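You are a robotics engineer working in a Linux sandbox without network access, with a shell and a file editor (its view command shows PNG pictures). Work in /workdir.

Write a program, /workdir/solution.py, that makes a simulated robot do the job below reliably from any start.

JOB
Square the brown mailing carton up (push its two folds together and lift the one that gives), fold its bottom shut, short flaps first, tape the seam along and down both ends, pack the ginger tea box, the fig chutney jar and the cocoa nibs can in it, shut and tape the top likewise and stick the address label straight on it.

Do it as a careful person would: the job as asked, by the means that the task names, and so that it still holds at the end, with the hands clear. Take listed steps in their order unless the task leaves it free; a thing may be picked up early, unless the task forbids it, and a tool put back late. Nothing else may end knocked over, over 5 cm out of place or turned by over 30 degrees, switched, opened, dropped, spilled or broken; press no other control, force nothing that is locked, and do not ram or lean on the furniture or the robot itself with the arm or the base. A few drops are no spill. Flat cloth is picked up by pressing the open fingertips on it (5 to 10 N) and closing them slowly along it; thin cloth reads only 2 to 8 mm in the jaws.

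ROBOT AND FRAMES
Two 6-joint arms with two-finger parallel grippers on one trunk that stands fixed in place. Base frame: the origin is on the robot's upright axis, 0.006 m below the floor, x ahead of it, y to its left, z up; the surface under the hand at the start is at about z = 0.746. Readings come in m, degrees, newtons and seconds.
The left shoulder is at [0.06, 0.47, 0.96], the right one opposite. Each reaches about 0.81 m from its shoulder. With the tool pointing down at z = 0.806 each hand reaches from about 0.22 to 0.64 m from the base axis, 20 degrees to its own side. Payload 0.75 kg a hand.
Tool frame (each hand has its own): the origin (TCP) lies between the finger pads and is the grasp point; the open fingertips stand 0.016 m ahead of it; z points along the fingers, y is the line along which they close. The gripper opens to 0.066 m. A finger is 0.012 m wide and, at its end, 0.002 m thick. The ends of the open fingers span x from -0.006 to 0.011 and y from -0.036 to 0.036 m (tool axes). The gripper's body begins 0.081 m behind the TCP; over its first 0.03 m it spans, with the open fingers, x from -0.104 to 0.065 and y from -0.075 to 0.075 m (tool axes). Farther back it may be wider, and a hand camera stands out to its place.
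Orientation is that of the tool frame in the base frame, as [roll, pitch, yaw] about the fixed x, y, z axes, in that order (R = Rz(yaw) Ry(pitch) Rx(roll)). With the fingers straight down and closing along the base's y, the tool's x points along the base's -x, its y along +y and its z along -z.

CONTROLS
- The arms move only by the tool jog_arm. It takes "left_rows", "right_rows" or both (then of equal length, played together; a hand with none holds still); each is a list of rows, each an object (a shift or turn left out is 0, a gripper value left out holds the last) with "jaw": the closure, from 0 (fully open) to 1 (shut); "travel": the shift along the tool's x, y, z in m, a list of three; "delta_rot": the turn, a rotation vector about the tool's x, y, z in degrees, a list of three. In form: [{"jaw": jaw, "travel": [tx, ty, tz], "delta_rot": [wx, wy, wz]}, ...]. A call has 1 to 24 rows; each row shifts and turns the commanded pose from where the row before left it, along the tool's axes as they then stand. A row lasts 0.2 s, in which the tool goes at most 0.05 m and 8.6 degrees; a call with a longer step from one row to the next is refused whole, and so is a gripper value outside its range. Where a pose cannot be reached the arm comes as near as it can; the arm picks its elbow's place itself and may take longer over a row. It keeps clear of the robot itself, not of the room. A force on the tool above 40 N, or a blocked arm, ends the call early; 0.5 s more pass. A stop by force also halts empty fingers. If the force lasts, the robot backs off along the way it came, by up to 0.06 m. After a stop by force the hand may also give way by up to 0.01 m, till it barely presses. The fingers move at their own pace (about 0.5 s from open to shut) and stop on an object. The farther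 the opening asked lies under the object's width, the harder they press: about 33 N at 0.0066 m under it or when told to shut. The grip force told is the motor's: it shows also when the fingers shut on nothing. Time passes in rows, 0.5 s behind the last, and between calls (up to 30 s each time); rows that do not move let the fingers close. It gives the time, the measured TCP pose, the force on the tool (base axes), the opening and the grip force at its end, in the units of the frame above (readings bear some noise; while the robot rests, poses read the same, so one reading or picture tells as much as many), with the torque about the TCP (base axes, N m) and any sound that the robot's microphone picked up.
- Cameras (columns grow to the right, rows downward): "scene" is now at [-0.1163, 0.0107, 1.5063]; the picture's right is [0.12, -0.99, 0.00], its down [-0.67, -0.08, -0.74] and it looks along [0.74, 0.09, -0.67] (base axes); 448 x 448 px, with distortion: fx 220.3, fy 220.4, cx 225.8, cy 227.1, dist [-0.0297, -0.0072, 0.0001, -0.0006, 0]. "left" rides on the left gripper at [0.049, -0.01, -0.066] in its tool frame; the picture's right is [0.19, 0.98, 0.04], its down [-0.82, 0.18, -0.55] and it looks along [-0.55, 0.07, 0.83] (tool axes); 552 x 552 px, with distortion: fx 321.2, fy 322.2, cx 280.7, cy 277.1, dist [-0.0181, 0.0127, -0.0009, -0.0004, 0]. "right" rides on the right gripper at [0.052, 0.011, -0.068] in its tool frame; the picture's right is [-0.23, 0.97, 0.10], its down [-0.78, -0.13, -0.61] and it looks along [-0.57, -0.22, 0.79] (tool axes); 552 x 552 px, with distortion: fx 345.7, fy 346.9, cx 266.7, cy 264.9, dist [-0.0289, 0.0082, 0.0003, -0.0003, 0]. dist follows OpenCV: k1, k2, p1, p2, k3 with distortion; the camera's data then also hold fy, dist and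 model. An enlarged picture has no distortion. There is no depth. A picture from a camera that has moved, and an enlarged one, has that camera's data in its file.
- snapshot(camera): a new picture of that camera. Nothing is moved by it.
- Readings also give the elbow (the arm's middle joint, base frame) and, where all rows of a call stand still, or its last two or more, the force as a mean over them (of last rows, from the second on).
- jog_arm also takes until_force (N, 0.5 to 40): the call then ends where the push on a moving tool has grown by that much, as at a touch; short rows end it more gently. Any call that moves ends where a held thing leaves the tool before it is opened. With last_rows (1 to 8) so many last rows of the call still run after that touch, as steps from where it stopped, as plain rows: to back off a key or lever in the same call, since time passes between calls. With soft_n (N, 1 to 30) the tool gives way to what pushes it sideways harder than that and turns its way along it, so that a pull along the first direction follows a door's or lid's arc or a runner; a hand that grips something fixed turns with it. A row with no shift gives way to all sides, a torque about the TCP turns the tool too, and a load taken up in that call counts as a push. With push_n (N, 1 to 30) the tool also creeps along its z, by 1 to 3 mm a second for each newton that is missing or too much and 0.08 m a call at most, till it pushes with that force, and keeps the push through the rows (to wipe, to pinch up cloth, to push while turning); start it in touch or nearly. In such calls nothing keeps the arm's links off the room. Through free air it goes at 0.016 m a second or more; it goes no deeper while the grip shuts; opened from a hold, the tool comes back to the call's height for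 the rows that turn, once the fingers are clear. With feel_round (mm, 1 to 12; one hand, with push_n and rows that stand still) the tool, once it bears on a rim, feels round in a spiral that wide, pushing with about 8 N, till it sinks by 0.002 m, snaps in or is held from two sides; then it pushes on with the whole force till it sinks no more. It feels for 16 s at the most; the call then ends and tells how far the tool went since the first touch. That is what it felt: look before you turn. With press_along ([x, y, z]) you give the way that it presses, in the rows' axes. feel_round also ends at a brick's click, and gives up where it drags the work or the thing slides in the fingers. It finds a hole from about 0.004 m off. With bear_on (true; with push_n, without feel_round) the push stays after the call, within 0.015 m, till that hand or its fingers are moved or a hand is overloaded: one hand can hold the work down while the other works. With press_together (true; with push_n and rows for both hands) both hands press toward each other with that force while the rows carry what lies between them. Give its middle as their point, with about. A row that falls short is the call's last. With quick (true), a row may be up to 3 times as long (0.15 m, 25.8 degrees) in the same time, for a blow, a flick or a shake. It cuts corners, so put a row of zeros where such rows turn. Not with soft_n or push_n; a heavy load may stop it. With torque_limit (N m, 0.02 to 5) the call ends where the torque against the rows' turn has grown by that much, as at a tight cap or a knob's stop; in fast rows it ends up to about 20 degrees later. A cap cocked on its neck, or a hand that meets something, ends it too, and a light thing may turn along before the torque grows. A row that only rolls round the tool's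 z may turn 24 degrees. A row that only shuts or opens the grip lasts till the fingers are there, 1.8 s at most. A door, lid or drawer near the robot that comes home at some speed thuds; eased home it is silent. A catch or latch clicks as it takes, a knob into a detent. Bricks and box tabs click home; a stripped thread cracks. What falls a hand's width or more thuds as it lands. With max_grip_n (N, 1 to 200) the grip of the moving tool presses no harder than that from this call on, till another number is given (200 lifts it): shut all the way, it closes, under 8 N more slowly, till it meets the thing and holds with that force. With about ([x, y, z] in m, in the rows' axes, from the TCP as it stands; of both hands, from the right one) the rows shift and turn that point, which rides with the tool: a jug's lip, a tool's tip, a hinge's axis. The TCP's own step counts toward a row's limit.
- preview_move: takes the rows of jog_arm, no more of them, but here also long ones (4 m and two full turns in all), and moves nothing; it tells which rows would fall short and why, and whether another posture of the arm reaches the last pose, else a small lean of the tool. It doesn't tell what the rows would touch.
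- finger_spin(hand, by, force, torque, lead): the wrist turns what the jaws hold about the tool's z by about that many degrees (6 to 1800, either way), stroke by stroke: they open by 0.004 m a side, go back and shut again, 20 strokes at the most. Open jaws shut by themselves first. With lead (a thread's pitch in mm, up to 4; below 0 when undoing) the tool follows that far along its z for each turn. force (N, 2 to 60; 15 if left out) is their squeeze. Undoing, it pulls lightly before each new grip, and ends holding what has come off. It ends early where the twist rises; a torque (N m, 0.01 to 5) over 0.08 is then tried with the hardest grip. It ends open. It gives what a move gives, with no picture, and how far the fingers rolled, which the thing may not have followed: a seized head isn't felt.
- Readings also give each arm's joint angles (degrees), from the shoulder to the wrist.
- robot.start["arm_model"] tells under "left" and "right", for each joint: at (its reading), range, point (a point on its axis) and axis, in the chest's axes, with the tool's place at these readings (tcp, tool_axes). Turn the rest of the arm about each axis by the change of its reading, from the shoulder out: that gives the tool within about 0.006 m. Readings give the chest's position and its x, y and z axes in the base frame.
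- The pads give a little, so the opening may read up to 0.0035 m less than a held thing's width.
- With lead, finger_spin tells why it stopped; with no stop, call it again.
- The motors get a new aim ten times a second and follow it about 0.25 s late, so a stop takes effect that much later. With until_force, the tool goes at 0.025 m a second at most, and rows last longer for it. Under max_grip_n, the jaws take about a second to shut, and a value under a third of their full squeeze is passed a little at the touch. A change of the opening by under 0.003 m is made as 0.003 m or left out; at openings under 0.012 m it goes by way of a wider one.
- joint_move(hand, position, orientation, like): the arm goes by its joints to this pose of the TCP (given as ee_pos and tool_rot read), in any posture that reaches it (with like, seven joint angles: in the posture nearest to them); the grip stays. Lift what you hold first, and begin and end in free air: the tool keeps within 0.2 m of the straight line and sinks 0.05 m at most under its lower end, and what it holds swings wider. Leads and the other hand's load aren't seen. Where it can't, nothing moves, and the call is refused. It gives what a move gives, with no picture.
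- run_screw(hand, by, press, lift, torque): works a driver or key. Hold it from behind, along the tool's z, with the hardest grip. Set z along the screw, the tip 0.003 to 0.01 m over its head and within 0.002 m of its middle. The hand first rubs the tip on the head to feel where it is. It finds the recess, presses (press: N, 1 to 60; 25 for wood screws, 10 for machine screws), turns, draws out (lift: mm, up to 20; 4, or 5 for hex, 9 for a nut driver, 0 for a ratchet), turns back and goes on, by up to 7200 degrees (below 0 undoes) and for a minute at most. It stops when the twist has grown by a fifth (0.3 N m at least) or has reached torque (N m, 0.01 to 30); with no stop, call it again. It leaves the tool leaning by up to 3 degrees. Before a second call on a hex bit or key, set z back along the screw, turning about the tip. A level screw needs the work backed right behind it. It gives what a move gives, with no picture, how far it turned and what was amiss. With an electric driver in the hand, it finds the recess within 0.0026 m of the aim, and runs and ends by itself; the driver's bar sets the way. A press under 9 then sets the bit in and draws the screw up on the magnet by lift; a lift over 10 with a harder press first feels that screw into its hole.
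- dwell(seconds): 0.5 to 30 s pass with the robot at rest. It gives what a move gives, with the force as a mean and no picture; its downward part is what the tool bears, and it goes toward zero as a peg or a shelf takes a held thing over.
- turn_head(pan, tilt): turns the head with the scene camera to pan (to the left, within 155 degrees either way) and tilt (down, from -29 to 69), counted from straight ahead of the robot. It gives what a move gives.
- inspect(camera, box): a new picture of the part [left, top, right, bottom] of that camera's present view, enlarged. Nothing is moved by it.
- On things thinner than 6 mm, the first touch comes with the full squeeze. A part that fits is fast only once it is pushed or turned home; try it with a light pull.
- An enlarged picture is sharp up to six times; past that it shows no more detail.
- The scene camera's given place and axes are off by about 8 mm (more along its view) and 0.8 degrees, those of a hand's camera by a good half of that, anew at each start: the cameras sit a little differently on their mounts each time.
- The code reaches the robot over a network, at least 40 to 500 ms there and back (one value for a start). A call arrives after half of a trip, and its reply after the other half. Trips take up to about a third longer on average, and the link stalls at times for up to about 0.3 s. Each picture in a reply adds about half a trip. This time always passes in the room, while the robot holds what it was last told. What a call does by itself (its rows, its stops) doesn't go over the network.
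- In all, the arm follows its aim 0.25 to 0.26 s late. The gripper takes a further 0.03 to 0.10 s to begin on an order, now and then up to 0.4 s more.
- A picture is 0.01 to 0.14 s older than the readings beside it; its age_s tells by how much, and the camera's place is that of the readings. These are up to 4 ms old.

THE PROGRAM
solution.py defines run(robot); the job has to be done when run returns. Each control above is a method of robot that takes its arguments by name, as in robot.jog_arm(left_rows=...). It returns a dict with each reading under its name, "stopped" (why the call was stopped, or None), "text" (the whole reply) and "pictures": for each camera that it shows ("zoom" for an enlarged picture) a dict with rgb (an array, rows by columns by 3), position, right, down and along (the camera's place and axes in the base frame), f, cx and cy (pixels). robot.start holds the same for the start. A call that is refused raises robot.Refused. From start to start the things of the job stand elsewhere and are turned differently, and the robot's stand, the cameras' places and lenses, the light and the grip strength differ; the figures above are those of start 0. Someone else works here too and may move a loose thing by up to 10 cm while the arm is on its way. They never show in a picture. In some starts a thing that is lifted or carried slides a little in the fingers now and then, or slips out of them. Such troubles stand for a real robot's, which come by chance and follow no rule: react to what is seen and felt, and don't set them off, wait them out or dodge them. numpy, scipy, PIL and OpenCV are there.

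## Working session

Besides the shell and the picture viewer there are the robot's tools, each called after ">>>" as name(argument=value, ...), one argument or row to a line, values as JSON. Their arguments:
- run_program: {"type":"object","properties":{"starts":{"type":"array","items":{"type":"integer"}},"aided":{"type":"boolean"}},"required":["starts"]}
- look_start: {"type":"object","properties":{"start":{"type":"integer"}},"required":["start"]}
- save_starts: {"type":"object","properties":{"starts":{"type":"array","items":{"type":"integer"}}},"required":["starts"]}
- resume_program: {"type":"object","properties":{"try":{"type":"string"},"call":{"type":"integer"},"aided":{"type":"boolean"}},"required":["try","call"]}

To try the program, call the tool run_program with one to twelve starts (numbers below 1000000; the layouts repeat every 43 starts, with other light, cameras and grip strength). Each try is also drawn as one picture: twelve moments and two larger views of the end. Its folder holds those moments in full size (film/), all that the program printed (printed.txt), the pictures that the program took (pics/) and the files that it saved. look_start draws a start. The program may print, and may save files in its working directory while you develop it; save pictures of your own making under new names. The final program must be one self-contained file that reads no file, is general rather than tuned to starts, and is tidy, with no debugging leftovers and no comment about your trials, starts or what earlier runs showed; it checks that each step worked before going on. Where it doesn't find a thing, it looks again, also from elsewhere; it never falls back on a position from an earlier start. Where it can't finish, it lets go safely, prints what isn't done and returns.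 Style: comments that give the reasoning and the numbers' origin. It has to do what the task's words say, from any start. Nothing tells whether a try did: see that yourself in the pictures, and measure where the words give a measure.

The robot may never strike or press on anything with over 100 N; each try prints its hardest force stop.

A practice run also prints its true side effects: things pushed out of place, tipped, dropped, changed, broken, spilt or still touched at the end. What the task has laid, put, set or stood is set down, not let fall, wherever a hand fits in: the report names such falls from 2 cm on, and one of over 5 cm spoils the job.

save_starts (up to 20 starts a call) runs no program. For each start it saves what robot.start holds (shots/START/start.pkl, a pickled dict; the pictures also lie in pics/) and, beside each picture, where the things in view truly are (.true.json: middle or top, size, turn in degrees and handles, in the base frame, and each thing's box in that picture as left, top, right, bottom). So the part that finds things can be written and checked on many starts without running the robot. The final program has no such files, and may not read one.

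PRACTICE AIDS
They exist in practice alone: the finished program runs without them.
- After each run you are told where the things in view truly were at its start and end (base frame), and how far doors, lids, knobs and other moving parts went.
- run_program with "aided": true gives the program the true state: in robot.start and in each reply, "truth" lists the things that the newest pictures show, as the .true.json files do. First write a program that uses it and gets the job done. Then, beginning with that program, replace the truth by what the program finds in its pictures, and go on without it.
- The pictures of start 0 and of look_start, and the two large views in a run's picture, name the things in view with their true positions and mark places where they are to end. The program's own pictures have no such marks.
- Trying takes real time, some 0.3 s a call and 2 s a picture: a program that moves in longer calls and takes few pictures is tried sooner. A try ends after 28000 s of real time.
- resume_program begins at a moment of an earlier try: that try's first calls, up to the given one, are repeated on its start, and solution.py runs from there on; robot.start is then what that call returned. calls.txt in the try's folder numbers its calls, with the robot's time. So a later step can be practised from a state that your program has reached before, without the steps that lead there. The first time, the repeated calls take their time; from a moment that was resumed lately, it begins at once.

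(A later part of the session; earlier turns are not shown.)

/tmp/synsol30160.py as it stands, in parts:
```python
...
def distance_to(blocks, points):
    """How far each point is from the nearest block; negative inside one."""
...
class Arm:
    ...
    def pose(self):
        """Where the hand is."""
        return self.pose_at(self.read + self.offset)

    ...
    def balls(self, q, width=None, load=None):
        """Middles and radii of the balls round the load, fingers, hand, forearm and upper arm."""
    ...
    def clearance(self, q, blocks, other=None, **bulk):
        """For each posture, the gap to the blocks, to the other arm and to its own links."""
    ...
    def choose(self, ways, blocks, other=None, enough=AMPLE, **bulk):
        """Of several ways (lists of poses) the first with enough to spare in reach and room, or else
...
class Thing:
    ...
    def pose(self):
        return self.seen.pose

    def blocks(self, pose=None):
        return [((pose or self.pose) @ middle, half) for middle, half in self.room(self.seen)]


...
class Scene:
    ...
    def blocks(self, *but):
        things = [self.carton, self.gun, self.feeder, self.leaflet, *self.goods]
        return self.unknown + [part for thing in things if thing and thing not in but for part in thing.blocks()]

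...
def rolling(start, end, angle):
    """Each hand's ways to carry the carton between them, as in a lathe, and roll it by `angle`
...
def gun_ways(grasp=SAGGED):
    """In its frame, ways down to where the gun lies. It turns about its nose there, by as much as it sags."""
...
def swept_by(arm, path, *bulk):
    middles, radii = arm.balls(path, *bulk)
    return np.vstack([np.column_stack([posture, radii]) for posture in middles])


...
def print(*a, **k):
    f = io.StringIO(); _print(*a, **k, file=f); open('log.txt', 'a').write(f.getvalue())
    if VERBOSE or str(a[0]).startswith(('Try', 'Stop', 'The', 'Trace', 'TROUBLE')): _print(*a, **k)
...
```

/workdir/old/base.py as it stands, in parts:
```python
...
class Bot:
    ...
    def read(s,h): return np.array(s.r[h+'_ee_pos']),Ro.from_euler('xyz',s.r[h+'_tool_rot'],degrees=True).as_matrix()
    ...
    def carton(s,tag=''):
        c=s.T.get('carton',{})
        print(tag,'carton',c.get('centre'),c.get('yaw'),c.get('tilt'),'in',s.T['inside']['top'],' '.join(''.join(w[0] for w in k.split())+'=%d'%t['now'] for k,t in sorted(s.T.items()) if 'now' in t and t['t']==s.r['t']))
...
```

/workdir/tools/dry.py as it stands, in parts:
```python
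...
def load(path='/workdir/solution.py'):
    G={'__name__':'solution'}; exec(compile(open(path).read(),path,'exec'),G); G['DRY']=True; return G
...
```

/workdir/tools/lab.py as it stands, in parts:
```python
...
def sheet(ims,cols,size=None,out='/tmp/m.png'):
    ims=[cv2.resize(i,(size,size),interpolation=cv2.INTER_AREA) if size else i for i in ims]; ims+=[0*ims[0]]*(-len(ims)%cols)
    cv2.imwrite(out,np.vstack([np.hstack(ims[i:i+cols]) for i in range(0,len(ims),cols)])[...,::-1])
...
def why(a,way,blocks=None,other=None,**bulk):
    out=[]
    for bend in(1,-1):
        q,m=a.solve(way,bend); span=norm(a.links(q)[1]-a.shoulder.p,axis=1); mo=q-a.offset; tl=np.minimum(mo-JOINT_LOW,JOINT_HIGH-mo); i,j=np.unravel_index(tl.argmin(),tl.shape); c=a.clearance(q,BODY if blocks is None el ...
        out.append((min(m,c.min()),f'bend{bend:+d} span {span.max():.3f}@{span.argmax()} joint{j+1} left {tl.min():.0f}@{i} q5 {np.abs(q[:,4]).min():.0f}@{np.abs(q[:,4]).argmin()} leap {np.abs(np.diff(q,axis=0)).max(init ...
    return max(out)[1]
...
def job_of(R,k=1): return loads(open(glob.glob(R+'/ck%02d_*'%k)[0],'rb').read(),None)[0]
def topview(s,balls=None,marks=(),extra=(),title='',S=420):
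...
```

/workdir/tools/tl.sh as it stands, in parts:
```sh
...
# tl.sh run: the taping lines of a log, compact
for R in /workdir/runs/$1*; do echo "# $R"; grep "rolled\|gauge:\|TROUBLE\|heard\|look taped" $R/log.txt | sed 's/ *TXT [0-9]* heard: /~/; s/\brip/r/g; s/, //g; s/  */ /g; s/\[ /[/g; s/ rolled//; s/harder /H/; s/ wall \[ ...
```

```bash
cd /workdir && cat tools/synth.py; cat src/4_things.py | sed -n 150,227p
```

```text
#!/usr/bin/env python3
# synth.py first last: dry runs on layouts mixed from the known ones
exec(open('/workdir/tools/lab.py').read())
import os,io,contextlib,shutil; SOL='/tmp/synsol%d.py'%os.getpid(); shutil.copy('/workdir/solution.py',SOL)
runs={}
for R in sorted(glob.glob('/workdir/runs/1[12]?_start*')):
    if glob.glob(R+'/ck01_*'): runs[int(R.split('start')[1])%43]=R
J={k:job_of(R) for k,R in runs.items()}; K=sorted(J)
def things(s): return [s.carton,s.gun,s.feeder,s.leaflet,*s.goods]
def frame(s):
    """the table's frame: from the hull's longest edge and the leaflet"""
    P=np.array([t.pose.p[:2] for t in things(s)]); c=P.mean(0); M=(P-c).T@(REF-REF.mean(0)); a=atan2(M[1,0]-M[0,1],M[0,0]+M[1,1]); return standing((*c,s.table),a)
REF=np.mean([[t.pose.p[:2] for t in things(J[k].scene)] for k in K],0)
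F={k:frame(J[k].scene) for k in K}
RANGES=[((-.055,.03),(-.005,.1),(-130,-62)),((-.065,.005),(-.41,-.265),(-65,78)),((.078,.135),(.31,.372),(-115,-58)),((.165,.228),(-.065,.066),(-17,19)),
        ((-.19,-.12),(.265,.385),(-90,90)),((-.1,-.012),(.335,.43),(0,0)),((-.088,-.008),(.235,.325),(0,0))]
def make(seed):
    if seed<43: return job_of(runs[seed]),(seed,)
    r=np.random.default_rng(seed); a=r.choice(K); job=job_of(runs[a]); s=job.scene; T=things(s)
    while True:
        st=(np.clip(r.normal(-.44,.05),-.53,-.34),r.uniform(.135,.335),r.uniform(-15,15)); f=standing((*st[:2],0),-st[2]).inverse()
        for _ in range(60):
            for t,g in zip(T,RANGES):
                x,y,yaw=[r.uniform(*v) for v in g]; t.seen.pose=f@standing((x,y,t.pose.p[2]),yaw)
                if not t.turned: t.seen.pose=Pose(t.pose.p)
            if all(distance_to(T[j].blocks(),points_in(T[i].blocks())).min()>(.012 if j!=1 else 0) for i in range(7) for j in range(i+1,7)) and all(distance_to(BODY,points_in(t.blocks())).min()>.005 for t in T[2:]):
                P=f@lattice((-.217,),np.arange(-.56,.57,.02),(0,)); P=P[(P[:,1]>-.5)&(P[:,1]<.33)]; P[:,0]=np.maximum(P[:,0],.21); front=(f.inverse()@P)[:,0].min()
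                s.top=cv2.convexHull(np.float32(np.vstack([P,f@lattice((front+.05,.3),(-.58,.58),(0,)),s.carton.pose@lattice((-END,END),(-WALL/2,),(0,))])[:,:2]))
                return job,(a,'%.2f %.2f %.0f'%st)
if __name__=='__main__':
  for seed in (range(int(sys.argv[1]),int(sys.argv[2])) if sys.argv[1]!='-' else map(int,sys.argv[2:])):
    if seed<43 and seed not in runs: continue
    job,ks=make(seed); import zlib
    os.makedirs('/tmp/syn/%d'%seed,exist_ok=True); os.chdir('/tmp/syn/%d'%seed); open('log.txt','w')
    G=dry.load(SOL); G['STATE']=base64.b64encode(zlib.compress(dumps((job,68,loads(open(glob.glob(runs[ks[0]]+'/ck01_*')[0],'rb').read())[2],1)))); G['VERBOSE']=False
    def before(job,robot): G['TRIES']=5; job.feeder_home=None; job.rig.robot=robot
    G['before']=before; Rb=dry.Stub(G,'16'); o=io.StringIO()
    with contextlib.redirect_stdout(o): G['run'](Rb)
    L=[l for l in o.getvalue().splitlines() if l.startswith(('TROUBLE','Stop','The end')) or 'Error' in l]
    print(seed,*ks,'%ds'%Rb.t,len(L)-1,L[0][8:110] if len(L)>1 else '',L[-1][:110] if L[-1]!='The end' else 'ok',flush=True)


def toppled_can(width, height, aspect):
    return lying_barrel(-height / 2, height / 2, width / 2, width / 2, aspect)


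def toppled_jar(width, height, aspect):
    return (lying_barrel(-height / 2, -.3 * height, .42 * width, width / 2, aspect, 'yellow')[::2]
            + lying_barrel(-.15 * height, height / 2 - .002, width / 2, width / 2, aspect)[1:])


class Thing:
    """Something on the table: its model, the room that it takes (a function of what was seen),
    how far it may be turned (None if it is round), the ranges of its sizes, and how it was last
    seen or is expected."""

    upright = None      # of a toppled jar or can: the Thing that it is when it stands

    def __init__(self, name, model, room, pose, turned, **sizes):
        self.name, self.model, self.room, self.turned, self.sizes = name, model, room, turned, sizes
        self.seen = SimpleNamespace(pose=pose, **{size: np.mean(span) for size, span in sizes.items()})

    @property
    def pose(self):
        return self.seen.pose

    def blocks(self, pose=None):
        return [((pose or self.pose) @ middle, half) for middle, half in self.room(self.seen)]


def flat_room(seen):
    return [block(Pose(), (-END, -TUBE, 0), (END + WIDTH, TUBE, .008 + WIDTH * sin(getattr(seen, 'skew', FLAT))))]


def lying_room(seen):
    shift = WIDTH * cos(seen.skew)
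    return [block(Pose(), (min(shift, 0) - END, seen.near, 0), (max(shift, 0) + END, TUBE, WIDTH + CARD))]


def standing_room(seen):
    top = seen.rim + 2 * CARD + FLAP * cos(min(seen.near, seen.far))
    return [block(Pose(), (-END, -SIDE, 0), (END, SIDE, top))]


def taped_room(seen):
    return [block(Pose(), (-END, -SIDE, 0), (END, SIDE, seen.rim + 2 * CARD))]


def gun_room(_):
    return [block(Pose(), (-.154, -.03, -.029), (-.01, .03, .013)),
            block(Pose(), (-.014, -.045, -.029), (.094, .063, .029)),
            block(Pose(), (.09, -.063, -.029), (.154, 0, .029))]


def feeder_room(_):
    return [block(Pose(), (-.06, -.052, 0), (.06, .058, FEEDER_TOP)),
            block(Pose(), (-.04, LABEL_EDGE, .07), (.04, 0, FEEDER_TOP))]


def leaflet_room(_):
    return [block(Pose(R=turn('y', 30)), (0, -.212, 0), (.15, .212, .305))]


def goods_room(seen):
    length = getattr(seen, 'length', seen.width)
    return [block(Pose(), (-length / 2, -seen.width / 2, 0), (length / 2, seen.width / 2, seen.height))]


def toppled_room(seen):
    return [block(Pose(), (-seen.height / 2, -seen.width / 2, 0), (seen.height / 2, seen.width / 2, seen.width))]


def toppled(good):
    """The jar or the can on its side, with x from its top to its foot."""
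    thing = Thing(good.name, toppled_jar if good.model is jar else toppled_can, toppled_room, good.pose, 180,
                  aspect=(-45, 45), **good.sizes)
    thing.upright = good
    return thing
```

```bash
cd /workdir && grep -n "gauge\|enter\|Try\|TROUBLE\|==\|spot\|grip" runs/127_start174/log.txt | head -60 | cut -c1-200; echo; head -24 /tmp/syn/164/log.txt| cut -c1-200;  echo; head -24 /tmp/syn/166/log.txt| cut -c1-200
cat > /tmp/a.py <<'E'
exec(open('/workdir/tools/lab.py').read())
ims=[]
for R in ['runs/127_start174','/tmp/syn/164','/tmp/syn/166']:
    for k in (1,4):
        try: j=job_of(R,k)
        except Exception: j=job_of(R,2)
        s=j.scene
        f=j.right.choose(s.gun.pose @ gun_ways(), BODY, enough=.01, width=WIDE)
        ims.append(topview(s,swept_by(j.right,f.path,WIDE),title=R[-8:]+str(k)))
sheet(ims,2)
E
python3 /tmp/a.py
```

```text
1:== -1 calibrate the arms n=0 t=0
9:== 0 find the things n=56 t=155
18:== 1 square the carton up n=68 t=155
21:  spot (0.322 -0.213 -90) 0.013 ['gin', 'coc', 'fig'] 1s
22:  spot (0.335 -0.222 -76) 0.007 ['gin', 'coc', 'fig'] 13s
23:  spot (0.322 -0.213 -90) 0.013 ['gin', 'coc', 'fig'] 1s
24:  70 enter right 0.010 #3 [ 70.  40.  60. -10.  88.   1.] ['pick', 'hover']
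39:  91 enter right -0.007 #3 [ 68.  59.  24. -10. 105.  -3.] ['pick', 'hover']
40:TROUBLE n=91 square_up make_room clear bring carry pick hover enter: the right hand has no room or no reach for its way
41:Trying again, as the right hand has no room or no reach for its way.
45:  101 enter right 0.011 #4 [59. 37. 65. -5. 69. 31.] ['pick', 'hover']
50:  109 grip right off [ 0 -1 -1] width 57.1
54:  spot (0.322 -0.213 -90) 0.013 ['gin', 'fig'] 1s
59:  127 grip right off [-1  0 -2] width 42.3
67:  145 grip right off [-1  0 -1] width 43.4
69:  153 enter left 0.009 #3 [-67.  53.  62. -54.  13.  60.] ['drag', 'enter_carton']
85:  spot (0.322 -0.212 -90) 0.013 [] 0s
95:  spot (0.325 -0.213 -88) 0.012 [] 0s
106:TROUBLE n=195 square_up both trace _logged_play play: a move was stopped: stopped in row 4 (right hand): the force on the tool passed its limit at 40 N (the readings are from after the stop); the 
107:Trying again, as a move was stopped: stopped in row 4 (right hand): the force on the tool passed its limit at 40 N (the readings are from after the stop); the commanded pose is now the measured on
113:  spot (0.327 -0.201 -88) 0.013 [] 0s
125:== 2 stand it up n=224 t=525
133:== 3 fold the bottom shut n=236 t=552
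145:== 4 tape the bottom n=265 t=629
155:  275 grip right off [-2  0  2] width 22.7
156:  282 gauge: roller moved [16  0 -9] lean 38 | grip 30.4 true h[  3  -2 -11] slope 111 side -2 roller [182 -14 170] wall [-114    0]
159:  285 enter right -0.000 #2 [  33.  -31.  115.  -31.   51. -161.] ['tape', 'lay_strip']
195:  332 gauge: roller moved [ 20   0 -19] lean 41 | grip 30.5 true h[  4  -1 -10] slope 112 side -1 roller [182 -13 181] wall [-115   -2]
196:  332 enter right -0.011 #0 [ -92.  -14.  158. -125.  -43.   59.] ['lay_gun', 'put_down']
197:Trying again, as the right hand has no room or no reach for its way.
198:  336 enter right -0.011 #0 [ -92.  -14.  158. -125.  -43.   59.] ['let_go', 'put_down']
199:  336 enter right -0.011 #0 [ -92.  -14.  158. -125.  -43.   59.] ['let_go', 'put_down']
200:  336 enter right -0.011 #0 [ -92.  -14.  158. -125.  -43.   59.] ['let_go', 'put_down']
204:Trying again, as the right hand is not free.
205:  344 enter right -0.011 #0 [ -92.  -14.  158. -125.  -43.   59.] ['let_go', 'put_down']
206:  344 enter right -0.011 #0 [ -92.  -14.  158. -125.  -43.   59.] ['let_go', 'put_down']
207:  344 enter right -0.011 #0 [ -92.  -14.  158. -125.  -43.   59.] ['let_go', 'put_down']
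211:Trying again, as the right hand is not free.
212:  352 enter right -0.011 #0 [ -92.  -14.  158. -125.  -43.   59.] ['let_go', 'put_down']
213:  352 enter right -0.011 #0 [ -92.  -14.  158. -125.  -43.   59.] ['let_go', 'put_down']
214:  352 enter right -0.011 #0 [ -92.  -14.  158. -125.  -43.   59.] ['let_go', 'put_down']
218:Trying again, as the right hand is not free.
219:  360 enter right -0.011 #0 [ -92.  -14.  158. -125.  -43.   59.] ['let_go', 'put_down']
220:  360 enter right -0.011 #0 [ -92.  -14.  158. -125.  -43.   59.] ['let_go', 'put_down']
221:  360 enter right -0.011 #0 [ -92.  -14.  158. -125.  -43.   59.] ['let_go', 'put_down']
225:TROUBLE n=364 tape persist tidy clear bring carry pick hover enter travel travel: the right hand is not free
226:Trying again, as the right hand is not free.
227:  367 enter right -0.011 #0 [ -92.  -14.  158. -125.  -43.   59.] ['let_go', 'put_down']
228:  367 enter right -0.011 #0 [ -92.  -14.  158. -125.  -43.   59.] ['let_go', 'put_down']
229:  367 enter right -0.011 #0 [ -92.  -14.  158. -125.  -43.   59.] ['let_go', 'put_down']
233:Trying again, as the right hand is not free.
234:  374 enter right -0.011 #0 [ -92.  -14.  158. -125.  -43.   59.] ['let_go', 'put_down']
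235:  374 enter right -0.011 #0 [ -92.  -14.  158. -125.  -43.   59.] ['let_go', 'put_down']
236:  374 enter right -0.011 #0 [ -92.  -14.  158. -125.  -43.   59.] ['let_go', 'put_down']
240:Trying again, as the right hand is not free.
241:  381 enter right -0.011 #0 [ -92.  -14.  158. -125.  -43.   59.] ['let_go', 'put_down']
242:  381 enter right -0.011 #0 [ -92.  -14.  158. -125.  -43.   59.] ['let_go', 'put_down']
243:  381 enter right -0.011 #0 [ -92.  -14.  158. -125.  -43.   59.] ['let_go', 'put_down']
247:Trying again, as the right hand is not free.
248:  388 enter right -0.011 #0 [ -92.  -14.  158. -125.  -43.   59.] ['let_go', 'put_down']

== 1 square the carton up n=68 t=0
  spot (0.332 -0.175 -90) 0.013 ['fig'] 0s
  spot (0.350 -0.222 -76) 0.009 ['gin', 'fig'] 12s
  spot (0.332 -0.175 -90) 0.013 ['fig'] 0s
  73 look tea_box(hand) q1.00 (0.275 0.125 -39) moved [0 0] length=0.086 width=0.045 height=0.06 err [ 4 -4] -5 [0.085, 0.042, 0.057]
  85 look jar(hand) q1.00 (0.355 -0.003 0) moved [0 0] width=0.052 height=0.066 err [ -55 -122] 0 [0.052, 0.052, 0.066]
  spot (0.332 -0.175 -90) 0.013 [] 0s
  97 enter left 0.010 #0 [-58.  41.  76. -19.  43.  44.] ['make_room', 'enter_carton']
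== 2 stand it up n=107 t=122
== 3 fold the bottom shut n=115 t=151
== 4 tape the bottom n=136 t=218
  136 enter right -0.003 #4 [-51. -13. 132.   0.  61.  14.] ['take_gun', 'hover']
  144 gauge: roller moved [0 0 0] lean 36 | grip None true h[338 135  71] slope -9 side 37 roller [ 312   86 -102] wall [-93 135]
  154 rolled [ 96   5 161] harder 0 h[363 172  87] slope 0 side 38 roller [ 377  104 -103] wall [-93 135] w22.0
  157 rolled [ 52  -4 189] harder 0 h[421 194  74] slope 3 side 38 roller [ 391   98 -105] wall [-93 135] w22.0
  159 rolled [ 14  -5 188] harder 0 h[432 226  72] slope 4 side 38 roller [ 395   98 -104] wall [-93 135] w22.0
  165 rolled [-24  -5 186] harder 0 h[456 250  69] slope 5 side 38 roller [ 404   98 -101] wall [-93 135] w22.0
  167 rolled [-62  -5 183] harder 0 h[486 270  67] slope 7 side 38 roller [412  99 -98] wall [-93 135] w22.0
  169 rolled [-99  -5 180] harder 0 h[521 282  66] slope 9 side 38 roller [420  99 -94] wall [-93 135] w22.0
  171 rolled [-135   -5  177] harder 0 h[553 298  64] slope 10 side 38 roller [426 100 -90] wall [-93 135] w22.0
      at h[663  49  96] slope 16 side 37 roller [467  92 -65] wall [-93 135]
  177 felt 9.0
      at h[650  66  97] slope 16 side 37 roller [468  91 -65] wall [-93 135]
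  179 felt 9.0

== 1 square the carton up n=68 t=0
  spot (0.347 -0.233 -83) 0.013 ['gin', 'fig'] 1s
  spot (0.335 -0.230 -78) 0.007 ['gin', 'fig'] 14s
  spot (0.347 -0.233 -83) 0.013 ['gin', 'fig'] 1s
  73 look tea_box(hand) q1.00 (0.246 -0.018 -48) moved [0 0] length=0.086 width=0.045 height=0.06 err [ -25 -147] -14 [0.085, 0.042, 0.057]
  85 look jar(hand) q1.00 (0.362 -0.065 0) moved [0 0] width=0.052 height=0.066 err [ -48 -184] 0 [0.052, 0.052, 0.066]
  spot (0.323 -0.215 -90) 0.013 [] 0s
  spot (0.349 -0.216 -83) 0.013 [] 0s
  spot (0.349 -0.216 -83) 0.013 [] 0s
== 2 stand it up n=118 t=160
== 3 fold the bottom shut n=125 t=182
== 4 tape the bottom n=146 t=248
  146 enter right 0.005 #4 [-47. -13. 130.  -0.  62.   2.] ['take_gun', 'hover']
  154 gauge: roller moved [0 0 0] lean 36 | grip None true h[353 137  74] slope -9 side 38 roller [ 309  116 -110] wall [-101  148]
  164 rolled [ 95   5 160] harder 0 h[371 171  59] slope 0 side 39 roller [ 370  136 -111] wall [-101  148] w22.0
  167 rolled [ 52  -5 189] harder 0 h[429 192  47] slope 3 side 39 roller [ 385  130 -113] wall [-101  148] w22.0
  169 rolled [ 14  -5 188] harder 0 h[440 223  45] slope 4 side 39 roller [ 389  130 -112] wall [-101  148] w22.0
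  175 rolled [-24  -5 186] harder 0 h[464 247  43] slope 5 side 39 roller [ 397  131 -110] wall [-101  148] w22.0
  177 rolled [-62  -5 183] harder 0 h[494 264  41] slope 7 side 39 roller [ 406  131 -106] wall [-101  148] w22.0
  179 rolled [-99  -5 180] harder 0 h[528 277  39] slope 9 side 39 roller [ 414  131 -103] wall [-101  148] w22.0
  181 rolled [-135   -5  177] harder 0 h[560 293  37] slope 10 side 39 roller [ 420  132 -100] wall [-101  148] w22.0
      at h[666  43  69] slope 17 side 38 roller [463 124 -75] wall [-101  148]
  187 felt 9.0
      at h[653  60  70] slope 17 side 38 roller [464 123 -75] wall [-101  148]
```

View /tmp/m.png

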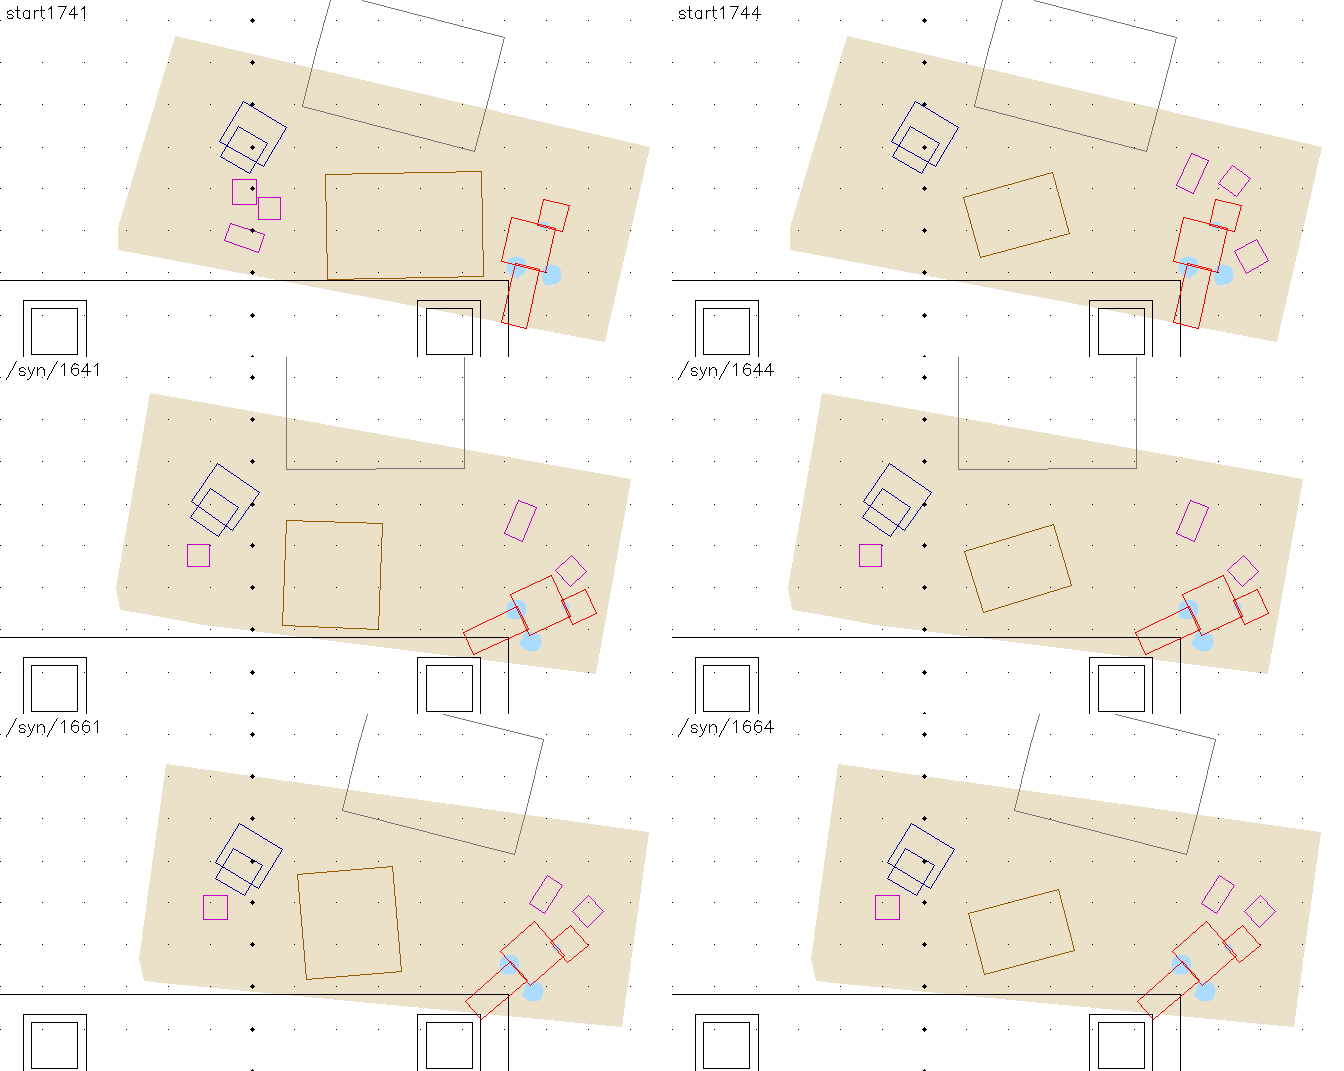

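```bash
cd /workdir && cat tools/lb.py; cat dev/dev.py | head -80; grep -n "enter\|Try\|TROUBLE\|==\|spot" runs/127_start214/log.txt | cut -c1-200 | head -50
```

```text
#!/usr/bin/env python3
# lb.py run first last [side]: the hands' logged places in the base frame
import sys,glob; sys.path.insert(0,'/workdir/tools')
from lab import *
R='/workdir/runs/'+sys.argv[1]; job,n,T,k=loads(open(sorted(glob.glob(R+'/ck01*.pkl'))[0],'rb').read(),None)
for n,side,motors,read,slide,push,q,w,force in pickle.load(open(R+'/log.pkl','rb')):
    a=getattr(job,side); q=q+a.offset
    if int(sys.argv[2])<=n<=int(sys.argv[3]) and side.startswith(''.join(sys.argv[4:])): print(n,side[0],np.round(read).astype(int),np.round(1000*(a.pose_at(q)@TIP)).astype(int),'off',np.round(1000*(a.pose_at(read+a.offset)@TIP-a.pose_at(q)@TIP)).astype(int),'P',np.round(push).astype(int),'F',np.round(force).astype(int))

# ======================================================================== development only
import pickle, time, io, base64, sys, types
np.set_printoptions(precision=4, suppress=True, linewidth=170)
_G = globals()
class _P(pickle.Pickler):
    def persistent_id(s, o):
        if isinstance(o, Spy): return ('robot',)
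        if isinstance(o, (type, types.FunctionType)) and _G.get(o.__name__) is o and o.__module__ == Pose.__module__: return ('g', o.__name__)
def dumps(o):
    f = io.BytesIO(); _P(f, 4).dump(o); return f.getvalue()
def loads(b, robot=None):
    class U(pickle.Unpickler):
        def persistent_load(s, i): return robot if i[0] == 'robot' else _G[i[1]]
    return U(io.BytesIO(b)).load()
class Spy:
    """counts calls, keeps the truth"""
    def __init__(s, robot, n=0):
        s._r, s.n, s.start, s.Refused, s.T, s.t, s.last = robot, n, robot.start, robot.Refused, {}, 0, robot.start
        s.see(robot.start)
    def see(s, r):
        s.t = r.get('t', s.t)
        if 'left_ee_pos' in r: s.last = r
        for t in r.get('truth') or []: s.T[t['name'].replace('brown mailing ', '').replace('carton ', '')] = dict(t, n=s.n)
        for l in r['text'].split('\n'):
            if 'reach' in l or l and not l.startswith(('left', 'right', 'chest', 'head', 't:', 'taken', 'stops so')) and 'times; it has' not in l: print('   TXT', s.n, l[:160])
        return r
    def __getattr__(s, k):
        if k.startswith('__'): raise AttributeError(k)
        def f(**kw):
            try: r = getattr(s._r, k)(**kw)
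            except s.Refused as e: print('   REFUSED', s.n, k, str(e)[:150]); raise
            s.n += 1
            return s.see(r)
        return f
LOG = []; Arm.give = 0; Arm.anchored = True; Job.cramped = NOTHING, ()
_play = Rig.play
def _logged_play(s, paths, *a, **k):
    try: return _play(s, paths, *a, **k)
    finally:
        for arm in paths: LOG.append((s.robot.n, arm.side, arm.motors, arm.read, arm.slide, arm.push, arm.q - arm.offset, arm.weight, s.robot.last.get(arm.side + '_force')))
Rig.play = _logged_play
def drawn(o, view):
    im = view.rgb.copy(); m = view.hidden > 0; im[m] = im[m] * .75 + np.uint8([0, 0, 50]); px = view.project(o.corners(o.best, view.camera.p)[1])[0]
    for _, closed, a, b in o.lines:
        p = px[a:b + 1]; d = np.diff(p, axis=0)
        if not closed or (p[:-1, 1] * d[:, 0] - p[:-1, 0] * d[:, 1]).sum() > 0: cv2.polylines(im, [np.int32(np.clip(p, -2000, 2000) * 16)], False, (0, 255, 0), 1, cv2.LINE_AA, 4)
    return im
def truth_of(T, name):
    """true (place, yaw, sizes) of a thing as the models count them"""
    if name == 'carton':
        y = T['inside']['yaw']; return T['back wall']['centre'] - heading(y) * .1503, y, None
    if name == 'tape gun': t = T['red tape gun']; return t['centre'], t['yaw'], None
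    if name == 'label feeder': t = T['address label']; return t['centre'] + .026 * heading(t['yaw'] + 90), t['yaw'], None
    if name == 'leaflet': t = T['leaflet']; return t['centre'] - heading(t['yaw'] + 90) * .092, t['yaw'] + 90, None
    t = T[name]; return t['centre'], t['yaw'], t['size']
SHOTS = []
def shot(job, name, centre, half=.16, models=()):
    """a scene zoom with models [(pose, lines)] drawn on it"""
    v = job.scene.zoom(centre + half * .7 * lattice(*[(-1, 1)] * 3)); im = v.rgb.copy()
    for pose, lines in models:
        for _, l in lines: cv2.polylines(im, [np.int32(np.clip(v.project(pose @ np.array(l, float)), -2000, 2000) * 16)], False, (0, 255, 0), 1, cv2.LINE_AA, 4)
    cv2.imwrite('s%03d_%s.jpg' % (job.rig.robot.n, name), im[..., ::-1])
    SHOTS.append((job.rig.robot.n, name, v, job.left.pose, job.right.pose, dict(job.rig.robot.T))); open('shots.pkl', 'wb').write(dumps(SHOTS)); return v
def hshot(job, arm, name, target, directions, dist=.22, half=.09):
    """a hand camera's enlarged picture of a point, from one of the (yaw, tilt) directions"""
    ways = [[Pose(target - dist * (tool(y, t + 33) @ Z) - tool(y, t) @ vec(.05, 0, -.067), tool(y, t))] for y, t in directions] + [[Pose(target - dist * (tool(y, t + 33) @ Z) - tool(y, t + 66, 180) @ vec(.05, 0, -.067), tool(y, t + 66, 180))] for y, t in directions]
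    if directions: job.enter(arm, ways)
    v = job.scene.hand_view(arm); c = v.project(target) * 520 / len(v.rgb) + 16; h = min(250, max(46, half * v.scale(target))); c = np.clip(c, h, 552 - h)
    im = job.rig.call('inspect', camera=arm.side, box=np.int32([*c - h, *c + h]).tolist())['pictures']['zoom']['rgb']; cv2.imwrite('s%03d_%s.jpg' % (job.rig.robot.n, name), im[..., ::-1])
def ck(job, k, name='x'): open('ck%02d%s_%d.pkl' % (k, name, job.rig.robot.n), 'wb').write(dumps((job, job.rig.robot.n, job.rig.robot.T, k)))
def mm(v): return np.round(1000 * np.asarray(v)).astype(int)
def gun_truth(job):
    T = job.rig.robot.T; F = job.scene.carton.pose; G = job.right.pose @ job.grasp.inverse(); t = T['red tape gun']
    c = G.inverse() @ vec(*t['centre']); h = G.inverse() @ vec(*t['handles'][0]) - vec(-.094, -.018, 0); r = c + (c - h) * 1.5 * vec(0, 1, 1)
    d = F.R.T @ G.R @ (vec(.094, 0, 0) + c - h)
    return 'h%s slope %.0f side %.0f roller %s wall %s' % (mm(h), atan2(-d[2], d[0]), atan2(d[1], .094), mm(F.inverse() @ (G @ (ROLLER + r))), mm(F.inverse() @ vec(*T['left wall']['centre']))[:2])
def watch(job, rows=8):
    """splits the moves and tells how the carton truly lies after each part"""
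    call = Rig.call; F = job.scene.carton.pose; R = job.rig.robot
1:== -1 calibrate the arms n=0 t=0
9:== 0 find the things n=56 t=142
18:== 1 square the carton up n=68 t=142
21:  spot (0.329 -0.266 -83) -0.001 ['gin', 'coc', 'fig'] 1s
22:  spot (0.319 -0.236 -90) 0.012 ['gin', 'coc', 'fig'] 1s
23:  spot (0.350 -0.222 -76) 0.008 ['gin', 'coc', 'fig'] 12s
28:  74 enter right 0.009 #7 [ 59.  51.  41.  -7.  93. -61.] ['pick', 'hover']
34:  84 enter right 0.009 #0 [-35.   9. 111.  -0.  68.   0.] ['carry', 'put_down']
36:  91 enter left 0.009 #2 [-62.  22.  96.  -7.  49.  71.] ['pick', 'hover']
43:  109 enter right 0.011 #0 [ 58.  31.  75.   5.  68. 146.] ['pick', 'hover']
53:  spot (0.349 -0.221 -83) 0.013 [] 1s
61:  spot (0.319 -0.237 -90) 0.012 [] 0s
69:  spot (0.321 -0.229 -90) 0.013 [] 0s
70:  156 enter left 0.008 #1 [-64.  55.  50. -22.  46.  39.] ['drag', 'enter_carton']
71:  158 enter right 0.010 #8 [ 18. -10. 146.   0.  44.  40.] ['drag', 'enter_carton']
81:  spot (0.322 -0.228 -91) 0.011 [] 0s
91:== 2 stand it up n=186 t=462
102:== 3 fold the bottom shut n=203 t=497
112:== 4 tape the bottom n=229 t=564
126:  248 enter right -0.002 #0 [ 31. -28. 119. 146. -44.  24.] ['tape', 'lay_strip']
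133:  260 enter left 0.011 #0 [-48.  55.  50. -83.  52.  28.] ['lay_strip', 'enter_carton']
163:== 5 lay the carton down n=299 t=709
167:  302 enter left 0.009 #3 [ -54.   35.  105.   38.  -55. -113.] ['lay_down', 'roll']
171:TROUBLE n=313 lay_down roll both trace _logged_play play: an arm could not follow its way
172:Trying again, as an arm could not follow its way.
176:  322 enter left 0.009 #3 [ -54.   35.  105.   38.  -55. -113.] ['lay_down', 'roll']
184:TROUBLE n=334 lay_down roll both trace _logged_play play: an arm could not follow its way
185:Trying again, as an arm could not follow its way.
189:  343 enter left 0.009 #3 [ -54.   35.  105.   38.  -55. -113.] ['lay_down', 'roll']
193:TROUBLE n=353 lay_down roll both trace _logged_play play: an arm could not follow its way
194:Trying again, as an arm could not follow its way.
199:  363 enter left 0.009 #3 [ -54.   35.  105.   38.  -55. -113.] ['lay_down', 'roll']
207:TROUBLE n=375 lay_down roll both trace _logged_play play: an arm could not follow its way
208:Trying again, as an arm could not follow its way.
212:  384 enter left 0.009 #3 [ -54.   35.  105.   38.  -55. -113.] ['lay_down', 'roll']
217:TROUBLE n=393 lay_down roll both trace _logged_play play: an arm could not follow its way
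```

```bash
cd /workdir && sed -n 163,176p runs/127_start214/log.txt | cut -c1-300; grep -h "out of reach" runs/12*/log.txt | cut -c1-200 | sed 's/TXT [0-9]*//' | sort | uniq -c | sort -rn | head -30
cat > /tmp/a.py <<'E'
exec(open('/workdir/tools/lab.py').read())
j=job_of('runs/127_start214',5); s=j.scene; a=j.left
before,after,angle=LAY_DOWN
ways=rolling(s.carton.pose@before, j.work.pose@ON_ITS_SIDE@after, angle)
for w in ways[0]: print(why(a,w,BODY+s.blocks(s.carton),width=WIDE))
c=a.choose(ways[0],BODY+s.blocks(s.carton),width=WIDE); print(np.round(c.path)); print(a.clearance(c.path,BODY,width=WIDE))
E
python3 /tmp/a.py
```

```text
== 5 lay the carton down n=299 t=709
  300 look tea_box q0.89 (0.388 0.098 60) moved [ 4 -1] length=0.0823 width=0.0414 height=0.0564 err [ 5 -6] 0 [0.079, 0.042, 0.062]
  301 look can q0.97 (0.359 -0.682 -34) moved [-1  0] width=0.0516 height=0.0698 err [-1 -6] 0 [0.05, 0.05, 0.071]
  302 look jar q0.89 (0.455 -0.640 -23) moved [-3  2] width=0.0516 height=0.0676 err [-3 -4] -0 [0.052, 0.052, 0.066]
  302 enter left 0.009 #3 [ -54.   35.  105.   38.  -55. -113.] ['lay_down', 'roll']
  307 look taped_carton q0.83 (0.350 -0.220 -74) moved [0 1] skew=89.3
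        true tilt 90 yaw -73.0 mid [ 0.35  -0.216  0.859] bbf=90 btf=-0 bw=90 fbf=90 ftf=1 lbf=90 ltf=-0 lw=90 rbf=90 rw=90
   TXT 311 left hand out of reach, approached as far as the arm can: row 12 (row 12: the arm would meet the robot's body; short by 0.006 m and 0.0 degrees)
TROUBLE n=313 lay_down roll both trace _logged_play play: an arm could not follow its way
Trying again, as an arm could not follow its way.
  320 look tea_box q0.89 (0.389 0.098 60) moved [ 4 -1] length=0.0815 width=0.0415 height=0.0563 err [ 6 -6] 0 [0.079, 0.042, 0.062]
  321 look can q0.97 (0.359 -0.682 -34) moved [-1  0] width=0.0515 height=0.07 err [-1 -6] 0 [0.05, 0.05, 0.071]
  322 look jar q0.91 (0.455 -0.640 -23) moved [-3  2] width=0.0518 height=0.0679 err [-3 -4] -0 [0.052, 0.052, 0.066]
  322 enter left 0.009 #3 [ -54.   35.  105.   38.  -55. -113.] ['lay_down', 'roll']
      3     left hand out of reach, approached as far as the arm can: row 12 (row 12: the arm would meet the robot's body; short by 0.007 m and 0.0 degrees)
      2     left hand out of reach, approached as far as the arm can: row 12 (row 12: the arm would meet the robot's body; short by 0.006 m and 0.0 degrees)
      1     right hand out of reach, approached as far as the arm can: row 18 (row 18: the arm can't take that pose from this posture; short by 0.025 m and 6.0 degrees)
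      1     right hand out of reach, approached as far as the arm can: row 18 (row 18: the arm can't take that pose from this posture; short by 0.012 m and 3.0 degrees)
      1     right hand out of reach, approached as far as the arm can: row 17 (row 17: the arm can't take that pose from this posture; short by 0.006 m and 4.0 degrees)
      1     right hand out of reach, approached as far as the arm can: row 16 (row 16: the arm can't take that pose from this posture; short by 0.012 m and 3.0 degrees)
      1     right hand out of reach, approached as far as the arm can: row 12 (row 12: the arm can't take that pose from this posture; short by 0.014 m and 3.0 degrees)
      1     left hand out of reach, approached as far as the arm can: row 22 (row 22: the arm can't take that pose from this posture; short by 0.008 m and 4.0 degrees)
      1     left hand out of reach, approached as far as the arm can: row 16 (row 16: the arm can't take that pose from this posture; short by 0.018 m and 3.0 degrees)
      1     left hand out of reach, approached as far as the arm can: row 11 (row 11: the arm can't take that pose from this posture; short by 0.013 m and 4.0 degrees)
      1     left hand out of reach, approached as far as the arm can: row 1 (row 1: the arm would meet the robot's body; short by 0.005 m and 0.0 degrees)
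bend-1 span 0.447@2 joint2 left 21@10 q5 39@6 leap 20 clear -0.002@11
bend-1 span 0.452@2 joint2 left 20@2 q5 39@8 leap 20 clear 0.005@11
bend-1 span 0.442@2 joint2 left 19@10 q5 39@5 leap 20 clear -0.015@11
bend-1 span 0.455@2 joint2 left 19@2 q5 39@9 leap 20 clear 0.009@11
bend-1 span 0.439@10 joint2 left 17@10 q5 38@0 leap 20 clear -0.036@10
[[ -54.   35.  105.   38.  -55. -113.]
 [ -54.   49.   99.   34.  -63. -107.]
 [ -55.   51.   94.   34.  -60. -108.]
 [ -55.   43.   96.   36.  -55. -112.]
 [ -56.   42.   97.   36.  -52.  -98.]
 [ -58.   40.   98.   36.  -48.  -83.]
 [ -59.   39.   99.   33.  -45.  -67.]
 [ -61.   38.  100.   30.  -42.  -50.]
 [ -63.   37.  101.   24.  -40.  -31.]
 [ -65.   36.  102.   18.  -39.  -12.]
 [ -65.   48.   99.   15.  -48.   -8.]
 [ -64.   46.  104.   15.  -51.   -7.]
 [ -64.   31.  110.   18.  -41.  -12.]]
[0.0677 0.0578 0.0574 0.0612 0.0625 0.0639 0.0653 0.0668 0.0682 0.0695 0.0132 0.0086 0.074 ]
```

```bash
cd /workdir && grep -h "out of reach" runs/*/log.txt runs/*/printed.txt 2>/dev/null | sed 's/TXT [0-9]*//; s/[0-9.]\+/N/g' | cut -c1-230 | sort | uniq -c | sort -rn | head -14; grep -l "would meet" runs/1[12]*/log.txt; sed -n 1,50p src/1_geometry.py
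```

```text
     33     right hand out of reach, approached as far as the arm can: row N (row N: the arm can't take that pose from this posture; short by N m and N degrees)
     28     left hand out of reach, approached as far as the arm can: row N (row N: the arm can't take that pose from this posture; short by N m and N degrees)
     15     left hand out of reach, approached as far as the arm can: row N (row N: the arm would meet the other arm; short by N m and N degrees)
      7     left hand out of reach, approached as far as the arm can: row N (row N: the arm would meet the robot's body; short by N m and N degrees)
      5    right hand out of reach, approached as far as the arm can: row N (row N: joint N at its end (N is at the shoulder); short by N m and N degrees)
      1 right hand out of reach, approached as far as the arm can: row N (row N: the arm is stretched; short by N m and N degrees)
      1 TROUBLE a move was out of reach [('start_tape', N), ('e', N), ('enter', N), ('travel', N), ('travel', N), ('_logged_play', N), ('play', N)]
      1 RuntimeError: out of reach
      1    right hand out of reach, approached as far as the arm can: row N (row N: joint N, N at its end (N is at the shoulder); short by N m and N degrees)
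      1    left hand out of reach, approached as far as the arm can: row N (row N: the arm can't take that pose from this posture; short by N m and N degrees)
      1     right hand out of reach, approached as far as the arm can: row N (row N: the arm would meet the robot's body; short by N m and N degrees)
      1     if 'out of reach' in r['text']: raise RuntimeError('out of reach')
runs/127_start214/log.txt
"""Squares up a flat mailing carton, shuts and tapes its bottom, packs three goods, shuts and
tapes its top and labels it.

Lengths are in m, angles in degrees and forces in N, in the base frame unless said otherwise.
Sizes of the robot come from its description and arm model; sizes of the carton, the tape gun
and the label feeder are those of the articles, measured in calibrated pictures.

From top to bottom: geometry, the arms, pictures, finding things, calibration, the hands' poses
for each step, choosing where to work, and the job.
"""
import contextlib
import copy
import functools
import itertools
from types import SimpleNamespace

import cv2
import numpy as np
from scipy.spatial.transform import Rotation


class Trouble(Exception):
    """A step cannot be done, or did not work."""


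class Astray(Trouble):
    """An arm did not take the posture that was meant."""


# ---------------------------------------------------------------------------------- geometry

X, Y, Z = np.eye(3)
ZERO = np.zeros(3)
norm = np.linalg.norm
ramp = np.interp


def vec(*values):
    return np.array(values, float)


def unit(v):
    return v / (norm(v, axis=-1, keepdims=True) + 1e-12)


def sin(angle):
    return np.sin(np.radians(angle))


def cos(angle):
```

```bash
cd /workdir && tools/lb.py 127_start214 308 316 ; sed -n 307,316p runs/127_start214/calls.txt; grep -h "out of reach" runs/*/log.txt runs/*/printed.txt 2>/dev/null | grep "other arm" | cut -c1-200 | head -8
```

```text
308 l [ -56   50   99   40  -63 -102] [332 -86 857] off [-1  0 -1] P [0 0 0] F [-6  9  8]
308 r [  -9   45   97   60  100 -122] [ 410 -344  852] off [-1 -2  0] P [0 0 0] F [-11   1   5]
309 l [ -57   52   94   40  -60 -104] [ 338 -105  857] off [-1 -2  1] P [ 2 -8  0] F [-11  26  10]
309 r [  -7   44  100   62   98 -123] [ 405 -325  852] off [-2 -1 -2] P [-2  8  0] F [ 17 -14  -9]
310 l [-66  37 101  24 -40  -7] [ 298 -117  906] off [-2 -3  2] P [ 2 -8  2] F [  3  -3 -10]
310 r [ -11   29  115   61   99 -124] [ 351 -341  907] off [-1 -1  1] P [-2  8  2] F [ 15 -12  -8]
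313 l [-67  47  99  21 -48  -3] [ 294 -120  836] off [0 0 0] P [0 0 0] F [-3  6  0]
313 r [ -11   42  113   60   93 -133] [ 350 -341  830] off [ 0 -1  0] P [0 0 0] F [-1 -2 -1]
314 r [ -14   36  113   58   98 -128] [ 357 -361  873] off [-1  0 -2] P [0 0 0] F [-4  2 -6]
315 l [-66  38 106  23 -46  -4] [ 289 -101  880] off [-1 -1 -2] P [0 0 0] F [  4 -10 -10]
307 725.5 s inspect
308 727.5 s jog_arm
309 728.9 s jog_arm
310 734.0 s jog_arm
311 737.0 s jog_arm
312 737.9 s joint_move
313 738.7 s joint_move
314 740.6 s jog_arm
315 742.4 s jog_arm
316 743.2 s joint_move
   TXT 112 left hand out of reach, approached as far as the arm can: row 21 (row 21: the arm would meet the other arm; short by 0.012 m and 1.0 degrees)
   TXT 114 left hand out of reach, approached as far as the arm can: row 1 (row 1: the arm would meet the other arm; short by 0.02 m and 1.0 degrees)
   TXT 116 left hand out of reach, approached as far as the arm can: row 1 (row 1: the arm would meet the other arm; short by 0.022 m and 2.0 degrees)
   TXT 130 left hand out of reach, approached as far as the arm can: row 23 (row 23: the arm would meet the other arm; short by 0.01 m and 1.0 degrees)
   TXT 132 left hand out of reach, approached as far as the arm can: row 1 (row 1: the arm would meet the other arm; short by 0.009 m and 1.0 degrees)
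   TXT 134 left hand out of reach, approached as far as the arm can: row 1 (row 1: the arm would meet the other arm; short by 0.01 m and 1.0 degrees)
   TXT 110 left hand out of reach, approached as far as the arm can: row 18 (row 18: the arm would meet the other arm; short by 0.003 m and 0.0 degrees)
   TXT 112 left hand out of reach, approached as far as the arm can: row 1 (row 1: the arm would meet the other arm; short by 0.025 m and 2.0 degrees)
```

```bash
cd /workdir && cat > /tmp/a.py <<'E'
exec(open('/workdir/tools/lab.py').read())
j=job_of('runs/127_start214',5); s=j.scene; a=j.left
before,after,angle=LAY_DOWN
ways=rolling(s.carton.pose@before, j.work.pose@ON_ITS_SIDE@after, angle)
c=a.choose(ways[0],BODY+s.blocks(s.carton),width=WIDE); A={k:Arm(k) for k in ('left','right')}
print(a.offset, A['left'].clearance(c.path-a.offset,BODY,width=WIDE))
out=[]
for R in glob.glob('runs/12?_start*'):
    try: L=pickle.load(open(R+'/log.pkl','rb'))
    except Exception: continue
    for n,side,motors,read,slide,push,q,w,force in L:
        m,r=A[side].balls(motors,width=.03); g=(distance_to(BODY,m)-r)[0,:-1]
        out.append((round(g.min(),4),g.argmin(),R[5:],n,side))
out.sort(); seen=set()
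for o in out:
    if (o[1],o[2]) not in seen and len(seen)<25: print(o); seen.add((o[1],o[2]))
E
python3 /tmp/a.py
```

```text
[ 1.3759 -0.0821  0.1121 -6.3644  0.3532 -4.5617] [ 0.068   0.0415  0.0468  0.0621  0.0623  0.0566  0.054   0.054   0.056   0.0505 -0.0166 -0.0213  0.0598]
(np.float64(-0.0176), np.int64(8), '127_start214', 393, 'left')
(np.float64(0.006), np.int64(13), '127_start214', 166, 'right')
(np.float64(0.0072), np.int64(12), '121_start67', 82, 'left')
(np.float64(0.0079), np.int64(12), '121_start68', 543, 'right')
(np.float64(0.0081), np.int64(8), '123_start71', 523, 'left')
(np.float64(0.0093), np.int64(13), '121_start72', 182, 'right')
(np.float64(0.0121), np.int64(1), '121_start72', 254, 'right')
(np.float64(0.0123), np.int64(8), '121_start71', 309, 'left')
(np.float64(0.013), np.int64(5), '121_start68', 115, 'left')
(np.float64(0.0134), np.int64(12), '121_start63', 360, 'right')
(np.float64(0.0136), np.int64(8), '121_start69', 406, 'left')
(np.float64(0.0141), np.int64(8), '127_start198', 327, 'left')
(np.float64(0.0141), np.int64(13), '121_start71', 348, 'left')
(np.float64(0.0157), np.int64(13), '121_start68', 194, 'right')
(np.float64(0.0158), np.int64(13), '121_start65', 408, 'right')
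(np.float64(0.0159), np.int64(8), '121_start68', 381, 'left')
(np.float64(0.0166), np.int64(8), '127_start171', 103, 'left')
(np.float64(0.0167), np.int64(7), '127_start198', 136, 'right')
(np.float64(0.0173), np.int64(12), '127_start198', 84, 'right')
(np.float64(0.0174), np.int64(12), '122_start72', 318, 'right')
(np.float64(0.0178), np.int64(18), '121_start68', 567, 'left')
(np.float64(0.018), np.int64(18), '121_start67', 291, 'left')
(np.float64(0.0184), np.int64(13), '121_start67', 406, 'right')
(np.float64(0.0185), np.int64(13), '121_start69', 501, 'right')
(np.float64(0.0186), np.int64(12), '121_start69', 480, 'right')
```

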